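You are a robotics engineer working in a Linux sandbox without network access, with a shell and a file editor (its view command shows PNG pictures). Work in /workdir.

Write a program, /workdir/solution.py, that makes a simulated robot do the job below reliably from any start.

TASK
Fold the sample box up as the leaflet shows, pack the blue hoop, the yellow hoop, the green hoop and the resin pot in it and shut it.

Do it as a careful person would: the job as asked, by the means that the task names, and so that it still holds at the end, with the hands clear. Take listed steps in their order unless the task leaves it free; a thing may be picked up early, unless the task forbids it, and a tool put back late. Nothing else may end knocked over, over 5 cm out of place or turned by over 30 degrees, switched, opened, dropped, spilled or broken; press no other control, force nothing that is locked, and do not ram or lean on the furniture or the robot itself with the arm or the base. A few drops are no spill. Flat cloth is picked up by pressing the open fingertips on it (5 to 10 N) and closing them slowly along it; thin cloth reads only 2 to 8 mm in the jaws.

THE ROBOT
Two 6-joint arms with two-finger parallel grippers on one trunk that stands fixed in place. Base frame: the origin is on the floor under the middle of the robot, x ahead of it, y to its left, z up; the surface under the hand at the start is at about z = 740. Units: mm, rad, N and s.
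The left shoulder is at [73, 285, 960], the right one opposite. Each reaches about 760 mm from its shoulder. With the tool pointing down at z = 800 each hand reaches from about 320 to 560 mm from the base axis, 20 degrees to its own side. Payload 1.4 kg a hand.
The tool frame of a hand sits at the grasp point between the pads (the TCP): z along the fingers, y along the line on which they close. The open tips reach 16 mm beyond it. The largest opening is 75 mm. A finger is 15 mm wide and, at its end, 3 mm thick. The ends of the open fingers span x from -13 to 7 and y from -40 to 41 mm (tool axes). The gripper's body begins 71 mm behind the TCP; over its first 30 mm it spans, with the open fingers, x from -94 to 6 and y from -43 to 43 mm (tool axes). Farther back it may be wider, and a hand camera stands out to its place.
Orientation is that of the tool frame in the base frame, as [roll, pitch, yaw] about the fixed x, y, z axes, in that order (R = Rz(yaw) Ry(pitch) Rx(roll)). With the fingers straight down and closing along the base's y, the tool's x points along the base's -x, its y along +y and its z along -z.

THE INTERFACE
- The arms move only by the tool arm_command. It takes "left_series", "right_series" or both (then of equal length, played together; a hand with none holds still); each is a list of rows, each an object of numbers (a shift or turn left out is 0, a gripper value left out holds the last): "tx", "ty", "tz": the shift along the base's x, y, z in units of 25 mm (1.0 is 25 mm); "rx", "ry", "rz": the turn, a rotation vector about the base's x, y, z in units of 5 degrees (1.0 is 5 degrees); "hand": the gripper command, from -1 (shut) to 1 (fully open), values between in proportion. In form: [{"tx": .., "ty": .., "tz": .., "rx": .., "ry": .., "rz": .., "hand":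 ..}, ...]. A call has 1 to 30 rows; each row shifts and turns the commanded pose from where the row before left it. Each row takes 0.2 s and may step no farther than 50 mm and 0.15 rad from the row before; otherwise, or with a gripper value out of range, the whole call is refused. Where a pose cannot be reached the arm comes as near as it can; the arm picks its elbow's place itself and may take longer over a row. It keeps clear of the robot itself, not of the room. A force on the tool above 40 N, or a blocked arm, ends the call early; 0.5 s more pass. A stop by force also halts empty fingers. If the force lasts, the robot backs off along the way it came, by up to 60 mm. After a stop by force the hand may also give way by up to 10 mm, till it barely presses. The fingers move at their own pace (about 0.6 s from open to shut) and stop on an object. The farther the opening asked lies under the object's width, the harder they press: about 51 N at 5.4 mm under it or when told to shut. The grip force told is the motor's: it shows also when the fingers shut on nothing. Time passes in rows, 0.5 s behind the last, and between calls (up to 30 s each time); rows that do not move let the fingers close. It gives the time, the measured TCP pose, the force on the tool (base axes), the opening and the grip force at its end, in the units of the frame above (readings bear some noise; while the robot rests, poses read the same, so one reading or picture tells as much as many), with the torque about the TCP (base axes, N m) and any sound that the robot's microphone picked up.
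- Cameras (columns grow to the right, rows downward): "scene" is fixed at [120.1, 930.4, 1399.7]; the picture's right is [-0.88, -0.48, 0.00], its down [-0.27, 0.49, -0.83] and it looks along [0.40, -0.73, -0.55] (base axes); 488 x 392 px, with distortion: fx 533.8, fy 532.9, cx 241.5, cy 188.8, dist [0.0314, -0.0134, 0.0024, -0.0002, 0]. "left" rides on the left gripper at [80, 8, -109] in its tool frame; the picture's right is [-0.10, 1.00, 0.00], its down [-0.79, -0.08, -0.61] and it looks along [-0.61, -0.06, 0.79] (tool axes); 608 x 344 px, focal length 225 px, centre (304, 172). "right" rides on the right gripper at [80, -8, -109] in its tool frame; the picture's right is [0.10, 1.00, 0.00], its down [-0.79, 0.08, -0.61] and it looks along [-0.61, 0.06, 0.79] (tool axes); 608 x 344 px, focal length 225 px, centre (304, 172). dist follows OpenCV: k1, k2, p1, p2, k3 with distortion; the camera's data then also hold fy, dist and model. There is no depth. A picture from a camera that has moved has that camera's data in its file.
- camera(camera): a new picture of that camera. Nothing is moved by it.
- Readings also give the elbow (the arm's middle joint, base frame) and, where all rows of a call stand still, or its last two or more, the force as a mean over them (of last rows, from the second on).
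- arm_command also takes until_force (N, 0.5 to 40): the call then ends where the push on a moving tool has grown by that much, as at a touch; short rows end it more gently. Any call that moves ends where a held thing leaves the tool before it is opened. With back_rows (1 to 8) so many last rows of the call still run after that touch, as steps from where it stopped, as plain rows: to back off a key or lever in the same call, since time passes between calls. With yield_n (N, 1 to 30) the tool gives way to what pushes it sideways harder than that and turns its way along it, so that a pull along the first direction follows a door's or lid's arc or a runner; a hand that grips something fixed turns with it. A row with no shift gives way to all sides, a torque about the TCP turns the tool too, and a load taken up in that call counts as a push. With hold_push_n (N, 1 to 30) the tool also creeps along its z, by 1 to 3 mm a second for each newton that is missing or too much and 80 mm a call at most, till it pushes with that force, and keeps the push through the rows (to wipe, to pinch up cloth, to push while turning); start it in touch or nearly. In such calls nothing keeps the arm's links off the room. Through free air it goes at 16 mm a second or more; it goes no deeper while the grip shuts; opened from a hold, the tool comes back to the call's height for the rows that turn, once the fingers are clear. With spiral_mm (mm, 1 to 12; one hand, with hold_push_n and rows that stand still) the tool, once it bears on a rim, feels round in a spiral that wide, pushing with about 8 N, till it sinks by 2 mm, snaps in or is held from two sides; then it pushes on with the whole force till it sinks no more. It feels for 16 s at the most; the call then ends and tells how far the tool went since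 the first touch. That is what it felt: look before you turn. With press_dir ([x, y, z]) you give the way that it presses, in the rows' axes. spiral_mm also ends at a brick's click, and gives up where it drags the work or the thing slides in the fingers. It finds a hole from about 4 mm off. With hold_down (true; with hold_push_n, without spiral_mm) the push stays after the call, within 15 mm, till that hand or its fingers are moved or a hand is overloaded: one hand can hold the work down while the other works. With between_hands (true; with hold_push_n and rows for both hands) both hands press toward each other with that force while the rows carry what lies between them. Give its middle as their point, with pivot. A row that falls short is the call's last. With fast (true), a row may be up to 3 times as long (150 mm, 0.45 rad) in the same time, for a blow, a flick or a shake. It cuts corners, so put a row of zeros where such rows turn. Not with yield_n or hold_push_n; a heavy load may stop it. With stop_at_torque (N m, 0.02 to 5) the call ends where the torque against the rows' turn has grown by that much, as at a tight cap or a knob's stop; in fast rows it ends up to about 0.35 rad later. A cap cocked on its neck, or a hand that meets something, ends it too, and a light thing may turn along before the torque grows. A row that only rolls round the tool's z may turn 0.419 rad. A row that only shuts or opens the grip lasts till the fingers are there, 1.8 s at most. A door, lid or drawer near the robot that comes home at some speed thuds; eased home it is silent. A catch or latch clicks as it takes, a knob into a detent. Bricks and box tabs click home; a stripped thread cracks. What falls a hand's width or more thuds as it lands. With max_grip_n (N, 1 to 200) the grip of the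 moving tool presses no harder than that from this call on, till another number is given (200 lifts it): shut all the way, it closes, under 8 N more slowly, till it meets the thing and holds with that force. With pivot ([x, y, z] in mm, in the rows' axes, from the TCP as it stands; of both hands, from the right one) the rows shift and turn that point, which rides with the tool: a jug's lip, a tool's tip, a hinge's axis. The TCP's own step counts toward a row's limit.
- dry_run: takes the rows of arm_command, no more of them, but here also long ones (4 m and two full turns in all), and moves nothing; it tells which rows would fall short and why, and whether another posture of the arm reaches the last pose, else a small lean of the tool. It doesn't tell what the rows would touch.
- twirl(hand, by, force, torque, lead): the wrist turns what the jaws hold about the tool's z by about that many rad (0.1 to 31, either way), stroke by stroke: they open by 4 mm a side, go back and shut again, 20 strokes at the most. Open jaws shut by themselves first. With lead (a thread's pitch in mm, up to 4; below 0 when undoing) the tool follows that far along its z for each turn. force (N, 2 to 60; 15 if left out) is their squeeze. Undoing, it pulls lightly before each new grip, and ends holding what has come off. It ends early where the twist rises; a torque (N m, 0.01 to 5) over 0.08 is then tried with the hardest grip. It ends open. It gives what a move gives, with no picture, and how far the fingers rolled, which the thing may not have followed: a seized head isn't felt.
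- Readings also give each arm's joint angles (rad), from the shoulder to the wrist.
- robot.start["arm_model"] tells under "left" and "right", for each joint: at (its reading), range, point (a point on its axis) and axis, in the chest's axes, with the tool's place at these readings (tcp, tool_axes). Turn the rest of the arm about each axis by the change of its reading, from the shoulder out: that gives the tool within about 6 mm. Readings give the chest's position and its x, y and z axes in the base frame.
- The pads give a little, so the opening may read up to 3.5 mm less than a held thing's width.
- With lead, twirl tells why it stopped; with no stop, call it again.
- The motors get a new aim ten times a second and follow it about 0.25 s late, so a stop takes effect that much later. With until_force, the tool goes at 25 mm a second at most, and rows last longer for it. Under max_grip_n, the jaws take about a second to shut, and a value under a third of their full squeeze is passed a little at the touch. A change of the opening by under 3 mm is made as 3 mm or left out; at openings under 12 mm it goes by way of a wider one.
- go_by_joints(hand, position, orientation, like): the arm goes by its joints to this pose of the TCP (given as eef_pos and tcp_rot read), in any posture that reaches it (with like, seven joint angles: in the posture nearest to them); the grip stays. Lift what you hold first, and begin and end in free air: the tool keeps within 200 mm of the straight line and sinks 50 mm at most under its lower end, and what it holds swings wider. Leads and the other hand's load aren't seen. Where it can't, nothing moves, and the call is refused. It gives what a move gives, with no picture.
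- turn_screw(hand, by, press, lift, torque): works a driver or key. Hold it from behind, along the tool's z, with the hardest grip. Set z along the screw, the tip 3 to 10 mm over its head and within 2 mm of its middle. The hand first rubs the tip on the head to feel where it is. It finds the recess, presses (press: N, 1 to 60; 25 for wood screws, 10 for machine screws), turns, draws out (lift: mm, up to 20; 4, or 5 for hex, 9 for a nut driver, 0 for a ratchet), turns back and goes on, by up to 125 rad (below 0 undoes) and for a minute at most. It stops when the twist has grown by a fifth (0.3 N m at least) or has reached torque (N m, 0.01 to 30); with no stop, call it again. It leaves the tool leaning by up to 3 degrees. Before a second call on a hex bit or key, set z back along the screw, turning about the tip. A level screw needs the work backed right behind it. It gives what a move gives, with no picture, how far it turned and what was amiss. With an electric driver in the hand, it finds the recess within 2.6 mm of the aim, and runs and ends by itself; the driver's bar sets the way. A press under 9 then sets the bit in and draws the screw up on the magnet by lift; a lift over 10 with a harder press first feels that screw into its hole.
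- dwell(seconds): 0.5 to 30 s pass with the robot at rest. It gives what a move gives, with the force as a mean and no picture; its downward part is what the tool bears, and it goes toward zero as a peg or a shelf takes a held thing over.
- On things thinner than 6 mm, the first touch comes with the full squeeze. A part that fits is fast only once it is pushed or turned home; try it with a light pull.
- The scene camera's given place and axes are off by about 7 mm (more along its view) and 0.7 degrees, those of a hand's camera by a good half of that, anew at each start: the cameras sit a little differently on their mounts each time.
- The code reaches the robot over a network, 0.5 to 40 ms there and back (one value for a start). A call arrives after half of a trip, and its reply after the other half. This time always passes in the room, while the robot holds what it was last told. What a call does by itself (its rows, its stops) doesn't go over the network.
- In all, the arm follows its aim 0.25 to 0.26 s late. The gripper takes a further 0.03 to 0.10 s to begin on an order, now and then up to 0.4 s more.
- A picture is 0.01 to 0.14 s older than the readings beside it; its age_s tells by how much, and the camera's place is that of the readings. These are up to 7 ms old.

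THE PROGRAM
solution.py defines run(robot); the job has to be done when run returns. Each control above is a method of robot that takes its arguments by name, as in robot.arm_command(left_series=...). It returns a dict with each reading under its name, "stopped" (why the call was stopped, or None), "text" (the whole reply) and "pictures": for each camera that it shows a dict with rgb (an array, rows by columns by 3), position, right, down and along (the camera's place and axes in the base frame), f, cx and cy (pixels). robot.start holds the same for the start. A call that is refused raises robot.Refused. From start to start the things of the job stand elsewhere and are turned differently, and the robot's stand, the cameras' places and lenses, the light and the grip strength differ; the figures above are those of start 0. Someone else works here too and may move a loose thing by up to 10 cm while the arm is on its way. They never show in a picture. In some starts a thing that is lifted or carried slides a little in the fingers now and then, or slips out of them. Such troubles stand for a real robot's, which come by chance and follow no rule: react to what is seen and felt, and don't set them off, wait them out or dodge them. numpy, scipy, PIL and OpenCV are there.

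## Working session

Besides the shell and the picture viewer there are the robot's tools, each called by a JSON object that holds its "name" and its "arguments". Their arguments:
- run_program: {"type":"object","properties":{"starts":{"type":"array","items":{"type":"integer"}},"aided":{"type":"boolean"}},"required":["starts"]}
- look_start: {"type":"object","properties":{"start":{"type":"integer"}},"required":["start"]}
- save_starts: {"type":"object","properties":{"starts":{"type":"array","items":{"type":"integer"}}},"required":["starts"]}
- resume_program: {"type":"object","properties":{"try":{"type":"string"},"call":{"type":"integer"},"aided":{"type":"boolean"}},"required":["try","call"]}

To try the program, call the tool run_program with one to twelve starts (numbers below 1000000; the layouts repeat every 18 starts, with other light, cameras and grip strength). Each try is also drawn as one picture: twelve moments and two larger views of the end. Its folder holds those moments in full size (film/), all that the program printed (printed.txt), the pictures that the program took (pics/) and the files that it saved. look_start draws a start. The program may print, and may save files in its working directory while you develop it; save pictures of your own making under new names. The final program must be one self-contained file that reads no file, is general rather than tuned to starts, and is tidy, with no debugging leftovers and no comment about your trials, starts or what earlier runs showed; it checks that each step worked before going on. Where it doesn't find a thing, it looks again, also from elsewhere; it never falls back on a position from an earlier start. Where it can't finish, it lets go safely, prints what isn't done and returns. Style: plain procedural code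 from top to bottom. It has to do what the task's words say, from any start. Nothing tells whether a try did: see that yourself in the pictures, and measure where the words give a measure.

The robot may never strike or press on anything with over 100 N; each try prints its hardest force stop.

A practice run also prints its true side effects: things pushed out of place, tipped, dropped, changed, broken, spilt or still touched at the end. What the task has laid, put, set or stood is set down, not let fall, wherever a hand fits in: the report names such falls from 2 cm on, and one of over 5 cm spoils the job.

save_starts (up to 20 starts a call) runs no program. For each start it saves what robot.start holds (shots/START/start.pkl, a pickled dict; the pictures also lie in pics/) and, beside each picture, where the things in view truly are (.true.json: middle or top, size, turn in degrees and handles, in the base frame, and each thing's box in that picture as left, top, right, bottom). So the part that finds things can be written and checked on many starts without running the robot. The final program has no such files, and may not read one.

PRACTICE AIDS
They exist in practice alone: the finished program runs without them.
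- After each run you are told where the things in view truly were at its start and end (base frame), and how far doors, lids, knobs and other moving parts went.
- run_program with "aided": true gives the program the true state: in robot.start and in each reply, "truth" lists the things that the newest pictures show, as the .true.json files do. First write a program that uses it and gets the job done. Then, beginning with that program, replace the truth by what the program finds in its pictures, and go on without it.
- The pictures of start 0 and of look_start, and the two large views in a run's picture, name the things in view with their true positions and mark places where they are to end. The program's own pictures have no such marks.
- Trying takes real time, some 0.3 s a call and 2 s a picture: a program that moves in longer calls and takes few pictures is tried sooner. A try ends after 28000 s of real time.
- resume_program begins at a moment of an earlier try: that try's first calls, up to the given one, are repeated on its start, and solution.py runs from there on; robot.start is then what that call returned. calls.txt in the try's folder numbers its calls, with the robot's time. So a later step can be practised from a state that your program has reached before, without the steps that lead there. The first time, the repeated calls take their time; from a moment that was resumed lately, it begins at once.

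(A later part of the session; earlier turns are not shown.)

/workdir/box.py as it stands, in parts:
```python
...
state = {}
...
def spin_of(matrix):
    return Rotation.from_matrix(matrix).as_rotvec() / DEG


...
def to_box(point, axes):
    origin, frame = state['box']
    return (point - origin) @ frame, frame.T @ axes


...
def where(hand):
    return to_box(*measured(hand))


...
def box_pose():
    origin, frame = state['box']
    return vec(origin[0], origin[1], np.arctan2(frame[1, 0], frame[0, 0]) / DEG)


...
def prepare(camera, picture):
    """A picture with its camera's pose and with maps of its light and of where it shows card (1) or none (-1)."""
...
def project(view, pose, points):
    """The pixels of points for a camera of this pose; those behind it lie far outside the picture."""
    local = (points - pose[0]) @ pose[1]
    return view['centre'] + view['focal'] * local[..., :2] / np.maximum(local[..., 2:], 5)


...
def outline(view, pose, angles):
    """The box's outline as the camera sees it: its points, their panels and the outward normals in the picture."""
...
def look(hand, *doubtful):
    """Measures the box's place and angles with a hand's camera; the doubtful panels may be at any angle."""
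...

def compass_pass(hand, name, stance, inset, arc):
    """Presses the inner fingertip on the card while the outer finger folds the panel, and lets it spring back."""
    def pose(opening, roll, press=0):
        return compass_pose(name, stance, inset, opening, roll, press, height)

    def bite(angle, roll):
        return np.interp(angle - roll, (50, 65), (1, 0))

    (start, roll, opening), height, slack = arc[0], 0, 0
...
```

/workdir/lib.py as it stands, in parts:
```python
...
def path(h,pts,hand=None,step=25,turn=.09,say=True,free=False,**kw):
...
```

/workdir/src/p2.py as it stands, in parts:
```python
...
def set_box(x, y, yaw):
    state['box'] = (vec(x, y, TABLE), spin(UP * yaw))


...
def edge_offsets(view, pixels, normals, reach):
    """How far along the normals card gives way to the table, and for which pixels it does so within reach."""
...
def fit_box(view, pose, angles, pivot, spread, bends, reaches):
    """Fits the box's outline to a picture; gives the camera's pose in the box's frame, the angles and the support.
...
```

```bash
cd /workdir; grep -n "frame\|CHOOSE" runs/066_start0/log.txt | cut -c1-260; awk '$1>=70 && $1<=126' runs/066_start0/log.txt | cut -c1-200 | sed 's/<fold:[0-9]*//; s/compass_pass/cp/g'
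```

```text
23:frame [13.8  0.1 -0.2] [-0.4  0.7  0.4 -2.9 -0.8 -0.7 -0.1  2.7  5.1 -0.2 -0.4 -0.2 -0.9 -1.8  6.3] [-0.5  1.   0.1 -3.1 -0.8 -0.7  0.1 -2.7  3.3  0.2 -0.6  0.2  4.4 -0.9  2.3]
25:CHOOSE fold:850<raise_sides:879 2 right (1, 20, 0)
96:CHOOSE fold:850<raise_sides:879 0 right (-1, 15, 0)
70 LOOK r observe:866 True 177 1.00 [388.6  11.2  10.7] err [-1.2  0.  -0.1] ls=37/37
71 121s cp:818 R 2 [-13.3  97.2  49.4] e [1.  0.2 2.3] F [-0.  0. -0.] o74.8 g0 | ls=37 
72 122s touch:319<cp:819 R 3 [ 3.8 95.  10.5] e [-1.   0.3 -1.4] F [-2. -2.  0.] o74.8 g0 | ls=37 
73 123s touch:320<cp:819 R 5 [ 3.8 95.  -3.5] e [0.1 0.9 6.8] F [-2. -2.  3.] o74.6 g0 | ls=37 
74 125s cp:822 R 5 [ 3.8 95.   3.3] e [-4.   0.4 -5.5] F [-2. -3. 25.] o74.4 g0 | ls=37 
75 126s cp:824 R 1 [ 3.8 92.1  3.4] e [-1.3  1.1 -4.4] F [-3. -1. 19.] o64.2 g7 | ls=39 
76 127s grip:207<cp:825 R 1 [ 3.8 92.1  3.4] e [-1.3  1.1 -4.4] F [-1. -1. 20.] o64.0 g6 | ls=39 
77 129s cp:832 R 8 [ 3.8 86.6  8.8] e [-3.7  0.3 -7.6] F [-1. -1. 25.] o56.4 g0 | ls=60 
78 131s cp:832 R 6 [ 3.8 77.5 15.4] e [-5.  -0.4 -8.6] F [-1.  0. 22.] o46.8 g0 | ls=89 
79 132s cp:832 R 6 [ 3.8 69.9 16.2] e [-4.  -0.3 -9.8] F [-0.  2. 17.] o32.2 g0 | ls=114 
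80 135s cp:832 R 6 [ 3.8 62.8 10.7] e [-1.2  7.3 -3.1] F [1. 1. 2.] o14.6 g1 | lbe=-1 lfe=-1 ls=132 stopped in row 6 (right hand): the held thing left the tool; the commanded pose i
81 139s cp:837 R 17 [ 3.8 79.2 15. ] e [-2.6  1.5 -6.5] F [-2. -1. 20.] o47.6 g0 | lbe=-1 lfe=-1 ls=82 
82 141s cp:840 R 9 [-13.3  64.6  59.9] e [-5.2 -7.3 -9.1] F [1. 2. 0.] o56.8 g0 | lbe=-1 lfe=-1 ls=73 
83 142s rise:300<hover:305 R 1 [-13.3  64.6  75. ] e [-3.9 -6.8 -7.8] F [ 0.  0. -1.] o56.8 g0 | lbe=-1 lfe=-1 ls=73 
84 143s travel:294<hover:306 R 1 [ 3.8 55.  75. ] e [-4.1 -8.8 -7.8] F [-1. -2.  0.] o74.8 g0 | lbe=-1 lfe=-1 ls=73 
85 LOOK r observe:866 True 147 1.00 [386.4   0.9  12. ] err [-1.4  0.7  0.2] ls=76/73
86 144s cp:818 R 2 [-13.3  51.4  60.9] e [-1.9 -1.7 -3.3] F [ 1.  0. -0.] o74.8 g0 | lbe=-1 lfe=-1 ls=73 
87 146s touch:319<cp:819 R 3 [ 3.8 65.8 24.2] e [ 0.9 -1.1  0.3] F [-1. -2.  0.] o74.8 g0 | lbe=-1 lfe=-1 ls=64 
88 147s touch:320<cp:819 R 5 [ 3.8 65.8 10.2] e [2.2 0.9 4.4] F [-2. -1.  2.] o74.8 g0 | lbe=-1 lfe=-1 ls=57 
89 149s cp:822 R 5 [ 3.8 65.8 14.6] e [ 1.  -0.9 -2.7] F [-1. -1. 14.] o74.2 g0 | lbe=-1 lfe=-1 ls=57 
90 151s cp:832 R 8 [ 3.8 57.9 17.5] e [-0.6 -2.9 -4.6] F [ 1.  1. 16.] o62.2 g0 | lbe=-1 lfe=-1 ls=57 
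91 153s cp:832 R 7 [ 3.8 47.8 15.9] e [-1.4 -3.3 -5.9] F [ 0.  1. 16.] o43.2 g0 | lbe=-1 lfe=-1 ls=57 
92 155s cp:832 R 7 [ 3.8 42.3  7.4] e [-2.1 -0.1 -4.4] F [-1.  0. 18.] o27.0 g0 | lbe=-1 lfe=-1 ls=57 
93 159s cp:837 R 19 [ 3.8 61.1 16.6] e [-2.  -3.8 -3.5] F [-0. -2. 11.] o67.6 g0 | lbe=-1 lfe=-1 ls=57 
94 162s cp:840 R 9 [-13.3  46.   61.2] e [-1.   1.8  6.2] F [2. 2. 0.] o75.0 g0 | lbe=-1 lfe=-1 ls=57 
95 162s rise:300<hover:305 R 1 [-13.3  46.   75. ] e [0.1 2.5 6.9] F [-1.  0. -1.] o75.0 g0 | lbe=-1 lfe=-1 ls=57 
96 163s travel:294<hover:306 R 1 [ 3.8 53.9 75. ] e [-0.6  0.1  6.6] F [-1. -0.  0.] o75.0 g0 | lbe=-1 lfe=-1 ls=57 
97 LOOK r observe:866 True 123 0.87 [378.8   5.9  10.5] err [-6.9  5.8 -1.3] ls=82/57
98 165s cp:818 R 6 [-13.3  84.   50.4] e [ 0.9  6.1 -0.9] F [-2. -2. -1.] o75.0 g0 | lbe=-1 lfe=-1 ls=57 
99 166s touch:319<cp:819 R 3 [ 3.8 83.  11.4] e [-0.4  0.4 -0.3] F [-3. -2.  1.] o75.0 g0 | lbe=-1 lfe=-1 ls=57 
100 168s touch:320<cp:819 R 5 [ 3.8 83.  -2.6] e [-0.1 -1.   5.5] F [-1.  0.  4.] o75.0 g0 | lbe=-1 lfe=-1 ls=57 
101 169s cp:822 R 5 [ 3.8 83.   2.9] e [-3.2 -2.8 -5.2] F [-1.  2. 25.] o74.8 g0 | lbe=-1 lfe=-1 ls=57 
102 172s cp:832 R 8 [ 3.8 72.6  7.1] e [-4.1 -1.2 -5.8] F [-2.  0. 25.] o56.0 g0 | lbe=-1 lfe=-1 ls=70 
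103 174s cp:832 R 7 [ 3.8 64.  10.3] e [-4.4 -3.3 -6.3] F [-0. -1. 23.] o38.8 g0 | lbe=-1 lfe=-1 ls=101 
104 176s cp:832 R 6 [ 3.8 57.3 14.5] e [-5.4 -4.5 -8.3] F [-1.  2. 17.] o31.0 g0 | lbe=-1 lfe=-1 ls=122 
105 178s cp:832 R 6 [ 3.8 50.2  9. ] e [-6.4  0.3 -5.8] F [ 1.  4. 15.] o15.6 g6 | lbe=-7 lfe=-7 ls=140 
106 182s cp:837 R 20 [ 3.8 69.4  7.5] e [-2.6 -1.9 -3.9] F [-2. -1. 18.] o48.2 g0 | ls=79 
107 184s cp:840 R 9 [-13.3  66.5  54.6] e [ 0.6 -1.8 -1.1] F [ 2.  2. -1.] o56.8 g0 | ls=78 
108 185s rise:300<hover:305 R 1 [-13.3  66.5  75. ] e [ 2.2 -0.8 -0.2] F [ 1. -1. -0.] o56.8 g0 | ls=78 
109 186s travel:294<hover:306 R 3 [ 3.8 53.9 75. ] e [-3.  -6.8 -0.9] F [ 1.  1. -1.] o74.8 g0 | ls=78 
110 LOOK r observe:866 True 140 1.00 [382.5   1.4  11.3] err [-4.2  4.2 -0.5] ls=83/78
111 188s travel:294<hover:306 R 5 [   3.9 -101.8   75. ] e [ 7.6  3.4 -1.4] F [ 1. -0. -1.] o64.8 g0 | ls=78 
112 LOOK r observe:866 True 163 0.78 [387.1  -3.9  11.8] err [ 0.4 -1.1 -0.1] lfe=-30/-0 lbe=-31/-0 rs=-2/0
113 189s cp:818 R 2 [  -9.1 -114.    50.6] e [-2.7  0.4 -0.8] F [ 1. -0. -0.] o64.8 g0 | ls=78 
114 190s touch:319<cp:819 R 3 [   3.9 -111.8   10.4] e [1.4 1.1 1.2] F [-2. -0.  1.] o64.8 g0 | ls=78 
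115 192s touch:320<cp:819 R 5 [   3.9 -111.8   -3.6] e [0.2 0.2 3.5] F [-1.  0.  0.] o64.8 g0 | ls=78 
116 194s cp:822 R 5 [   3.9 -111.8   -0.1] e [-2.4 -1.8 -3.8] F [-2.  3. 26.] o64.4 g0 | ls=78 
117 194s cp:824 R 1 [   3.9 -108.3    0. ] e [-1.7 -3.7 -3.7] F [-1. -2. 25.] o58.2 g8 | ls=78 
118 195s grip:207<cp:825 R 1 [   3.9 -108.3    0. ] e [-1.6 -3.6 -3.7] F [-1. -4. 27.] o58.2 g6 | ls=78 
119 197s cp:832 R 7 [   3.9 -108.4    3.5] e [-5.3 -3.5 -8.1] F [-2. -1. 27.] o53.6 g0 | ls=78 
120 199s cp:832 R 5 [   3.9 -103.8   11.3] e [-3.8 -4.3 -6.2] F [ 0.  0. 30.] o49.8 g0 | ls=78 
121 200s cp:832 R 5 [  3.9 -98.1  17. ] e [-2.7 -2.8 -4.9] F [ 1.  5. 28.] o45.2 g0 | ls=78 
122 203s cp:837 R 9 [   3.9 -101.6    8.9] e [-0.4 -3.8 -2.2] F [-1.  1. 21.] o46.2 g0 | ls=78 
123 205s cp:840 R 9 [ -9.1 -91.   56.2] e [-0.8 -1.5 -3.5] F [ 1.  1. -2.] o54.8 g0 | ls=78 
124 206s rise:300<hover:305 R 1 [ -9.1 -91.   75. ] e [ 0.6 -0.8 -3.9] F [ 0. -0. -1.] o54.8 g0 | ls=78 
125 207s travel:294<hover:306 R 4 [  3.9 -92.   75. ] e [ 0.1 -3.1 -1.9] F [ 3.  1. -0.] o74.8 g0 | ls=78 
126 LOOK r observe:866 True 173 1.00 [385.7  -3.9  10.6] err [-2.   1.   0.8] rs=-1/0
```

```bash
cd /workdir; cat > vis.py <<'EOF'
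"""vis.py RUN look... -> v/a.png overlay of the fitted outline"""
import sys,glob,pickle,types,cv2,numpy as np
import box as b
np.set_printoptions(precision=1,suppress=True,linewidth=200)
def load(f):
    d=pickle.load(open(f,'rb')); b.state.clear(); b.state.update(pickle.loads(d['state']))
    b.state['robot']=types.SimpleNamespace(camera=lambda camera:{'pictures':{camera:d['pic']}}); return d
def overlay(d,z=1.5):
    fits=[]; f0=b.fit_box
    def spy(*a): r=f0(*a); fits.append(r); return r
    b.fit_box=spy; ok=b.look(d['hand'],*d['names']); b.fit_box=f0
    v=b.prepare(d['hand'],d['pic']); pose,ang,sup=fits[-1]
    im=cv2.resize((255*(d['pic']['rgb'][...,::-1]/255)**.75).astype('u1'),None,fx=z,fy=z,interpolation=cv2.INTER_CUBIC)
    P=b.outline(v,pose,ang)[0]
    for p in b.project(v,pose,P): cv2.circle(im,tuple(int(x) for x in np.clip((p+.5)*z-.5,-999,9999).round()),1,(0,0,255),-1)
    print(ok,np.array(sup),b.box_pose()-d['pose'],*[f"{n}={a:.0f}/{d['angles'].get(n,0):.0f}" for n,a in b.state['angles'].items() if abs(a)>1])
    return im[:int(290*z)][::-1,::-1]
if __name__=='__main__':
    run=sorted(glob.glob(f'runs/{sys.argv[1]}*'))[0]; ims=[overlay(load(f'{run}/look{int(n):03d}.pkl'),1.5 if len(sys.argv)<5 else 1) for n in sys.argv[2:]]
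    c=1 if len(ims)<3 else 2
    while len(ims)%c: ims.append(ims[0]*0)
    cv2.imwrite('v/a.png',np.vstack([np.hstack(ims[r:r+c]) for r in range(0,len(ims),c)]))
EOF
python3 vis.py 066 97 194
```

```text
True [123.    0.9] [-6.9  5.8 -1.3] left side=82/57
True [128.   1.] [-3.2 -3.8  0.8] left side=83/78 right side=83/79
```

View /workdir/v/a.png

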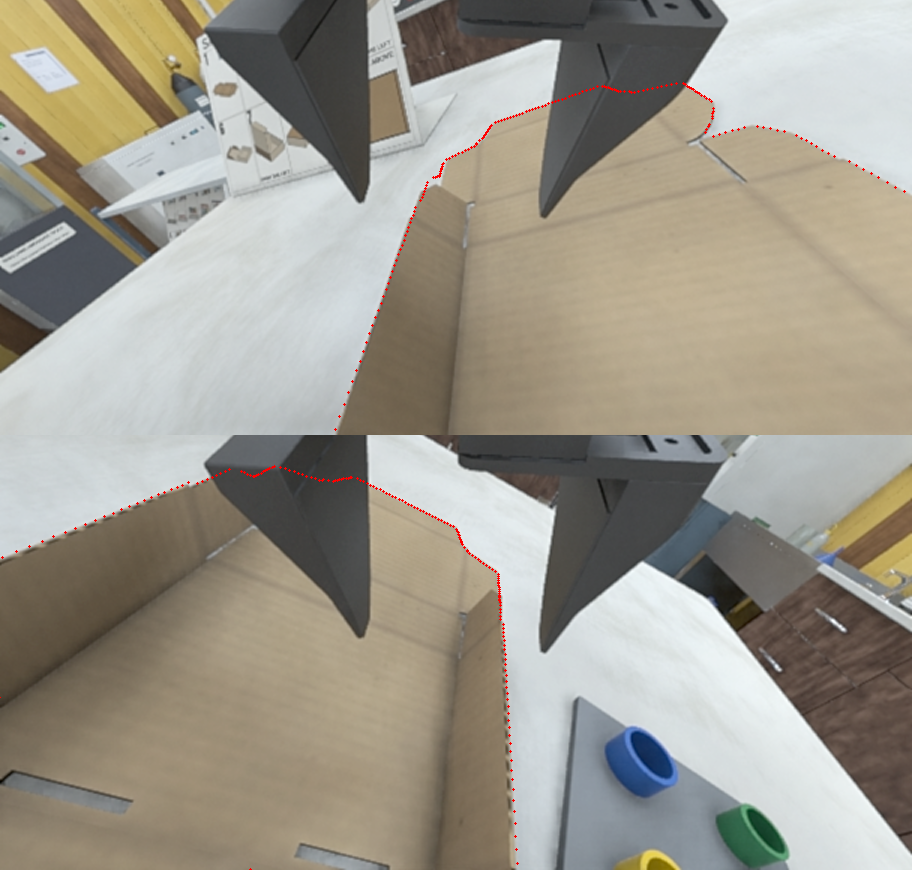

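```bash
cd /workdir; cat > /tmp/t.py <<'EOF'
import sys; sys.path.insert(0,'/workdir')
from vis import *
d=load('runs/066_start0/look194.pkl'); v=b.prepare(d['hand'],d['pic'])
cr=lambda a:cv2.resize(a[::-1,::-1][230:330,310:370],None,fx=5,fy=5,interpolation=cv2.INTER_NEAREST)
g=lambda a:np.dstack([np.clip(a*255,0,255).astype('u1')]*3)
cv2.imwrite('v/a.png',np.hstack([cr(d['pic']['rgb'][...,::-1]),cr(g(v['tint']*(v['light']+.05)*8)),cr(g(v['card']/2+.5))]))
EOF
python3 /tmp/t.py; ls -l --time-style=full-iso runs/066_start0/ | awk '{print $7,$9}' | head -30
```

```text
 
00:57:48.255175086 box_used.py
00:00:00.000000000 calls.txt
01:06:11.967199166 film
00:00:00.000000000 film.png
00:59:26.990381640 find_blank.pkl
01:05:44.497888339 log.txt
00:59:30.913921556 look042.pkl
01:00:00.815790513 look056.pkl
01:00:32.538844854 look070.pkl
01:01:12.786062787 look085.pkl
01:01:44.771266039 look097.pkl
01:02:23.294961954 look110.pkl
01:02:26.159354432 look112.pkl
01:02:57.832533638 look126.pkl
01:03:30.376087362 look140.pkl
01:03:59.218243380 look154.pkl
01:04:34.713671232 look169.pkl
01:05:04.281869132 look181.pkl
01:05:44.495472405 look194.pkl
01:05:44.312260942 pics
01:05:44.497888339 printed.txt
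01:05:44.497888339 raise_sides.pkl
00:57:47.405249346 solution.py
```

View /workdir/v/a.png

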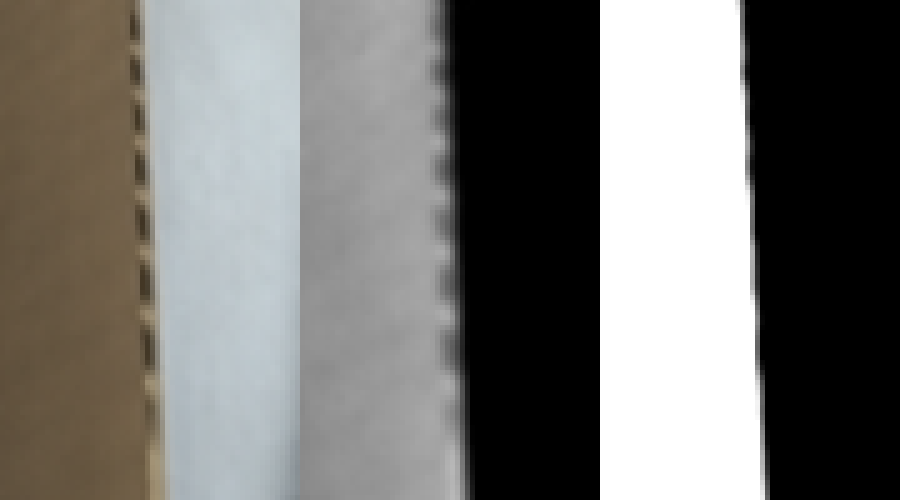

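```bash
cd /workdir; cat > /tmp/t.py <<'EOF'
import sys; sys.path.insert(0,'/workdir')
from vis import *
for f in sorted(glob.glob('runs/066_start0/look*.pkl')):
    d=load(f); v=b.prepare(d['hand'],d['pic']); b.set_box(*d['pose']); ang=dict(b.FLAT); ang.update({n:a for n,a in d['angles'].items() if n in ang})
    tip=b.where(d['hand'])[0]; p0=b.to_box(*v['pose'])
    p,a,sup=b.fit_box(v,p0,ang,tip,b.vec(2,2,3,8,8,8),{},(10,8,5,3,3,3))
    R=p0[1]@p[1].T; P,own,n,_=b.outline(v,p,ang); off,ok=b.edge_offsets(v,b.project(v,p,P),n,4)
    print(f[-7:-4],np.array(sup),'rot',b.spin_of(R),'shift',p0[0]+R@(tip-p[0])-tip,*[f"{''.join(w[0] for w in k.split())}{np.median(off[ok&(own==k)]):.1f}" for k in sorted(set(own[ok]))])
EOF
python3 /tmp/t.py
```

```text
042 [185.   1.] rot [ 0.2 -0.5 -0.6] shift [ 2.2 -1.7 -0.1] lbe-0.1 llw-0.0 ls0.0 l-0.3 lf0.0 rbe-0.0 rlw0.0 rs-0.0
056 [179.   1.] rot [-0.1 -0.4  0.4] shift [-2.  -0.6 -0.4] lbe-0.1 llw0.0 ls-0.0 l-0.1 lf0.0 rbe-0.0 rlw0.1 rs0.0
070 [177.   1.] rot [-0.2 -0.3 -0.1] shift [-1.   0.2 -0.6] lbe-0.2 llw0.1 ls-0.1 l0.2 lf0.0 rbe-0.1 rlw0.0 rs0.0
085 [148.   1.] rot [-0.1 -0.   0.3] shift [-0.4 -0.4 -2.1] lbe-0.3 lfe-0.1 llw0.1 ls0.0 l-0.2 lf0.0 rbe-0.0 rlw0.1 rs-0.0
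097 [150.   1.] rot [-0.1  0.1 -0.3] shift [ 0.3 -1.  -2.4] lbe-0.2 llw0.1 ls-0.0 l-0.3 lf0.0 rbe-0.0 rlw-0.0 rs0.0
110 [140.   1.] rot [ 0.3 -0.1 -0.2] shift [-0.9  2.3 -0.6] lbe-0.1 lfe0.2 llw0.1 ls0.0 l-0.1 lf0.0 rbe0.0 rlw0.0 rs0.1
112 [172.   1.] rot [-0.7 -0.1 -0.1] shift [-2.2 -0.7 -1.6] lbe-0.3 llw0.1 ls-0.0 l-0.2 lf0.0 rbe-0.1 rlw0.0 rs0.0
126 [173.   1.] rot [-0.  -0.2  0.8] shift [ 0.2  1.1 -1.2] lbe-0.2 llw0.2 ls-0.0 l-0.4 lf0.0 rbe-0.1 rlw0.1 rs0.0
140 [166.   1.] rot [-0.2 -0.2 -0.1] shift [-1.   0.5 -1.5] lbe-0.2 llw0.2 ls0.0 l-0.2 lf0.0 rbe-0.1 rlw0.0 rs-0.0
154 [161.   1.] rot [-0.2 -0.2  0.6] shift [-0.4 -0.4 -1.5] lbe-0.1 llw0.1 ls-0.0 l-0.4 lf0.1 rbe-0.4 rlw0.1 rs0.0
169 [131.   1.] rot [-0.5 -0.1  0.1] shift [-0.  -0.6 -0.9] lbe0.1 ls-0.0 l-0.1 lf0.0 rbe-0.4 rlw0.0 rs0.1
181 [136.   1.] rot [-0.5 -0.2 -0. ] shift [ 0.5 -2.4 -1.2] lbe-0.1 ls-0.0 l-0.1 lf0.0 rbe-0.2 rlw0.1 rs-0.0
194 [128.   1.] rot [-0.5 -0.1  0.6] shift [ 1.3 -1.5 -0.6] lbe-0.0 ls0.1 l-0.3 lf-0.0 rbe0.0 rlw0.0 rs0.0
```

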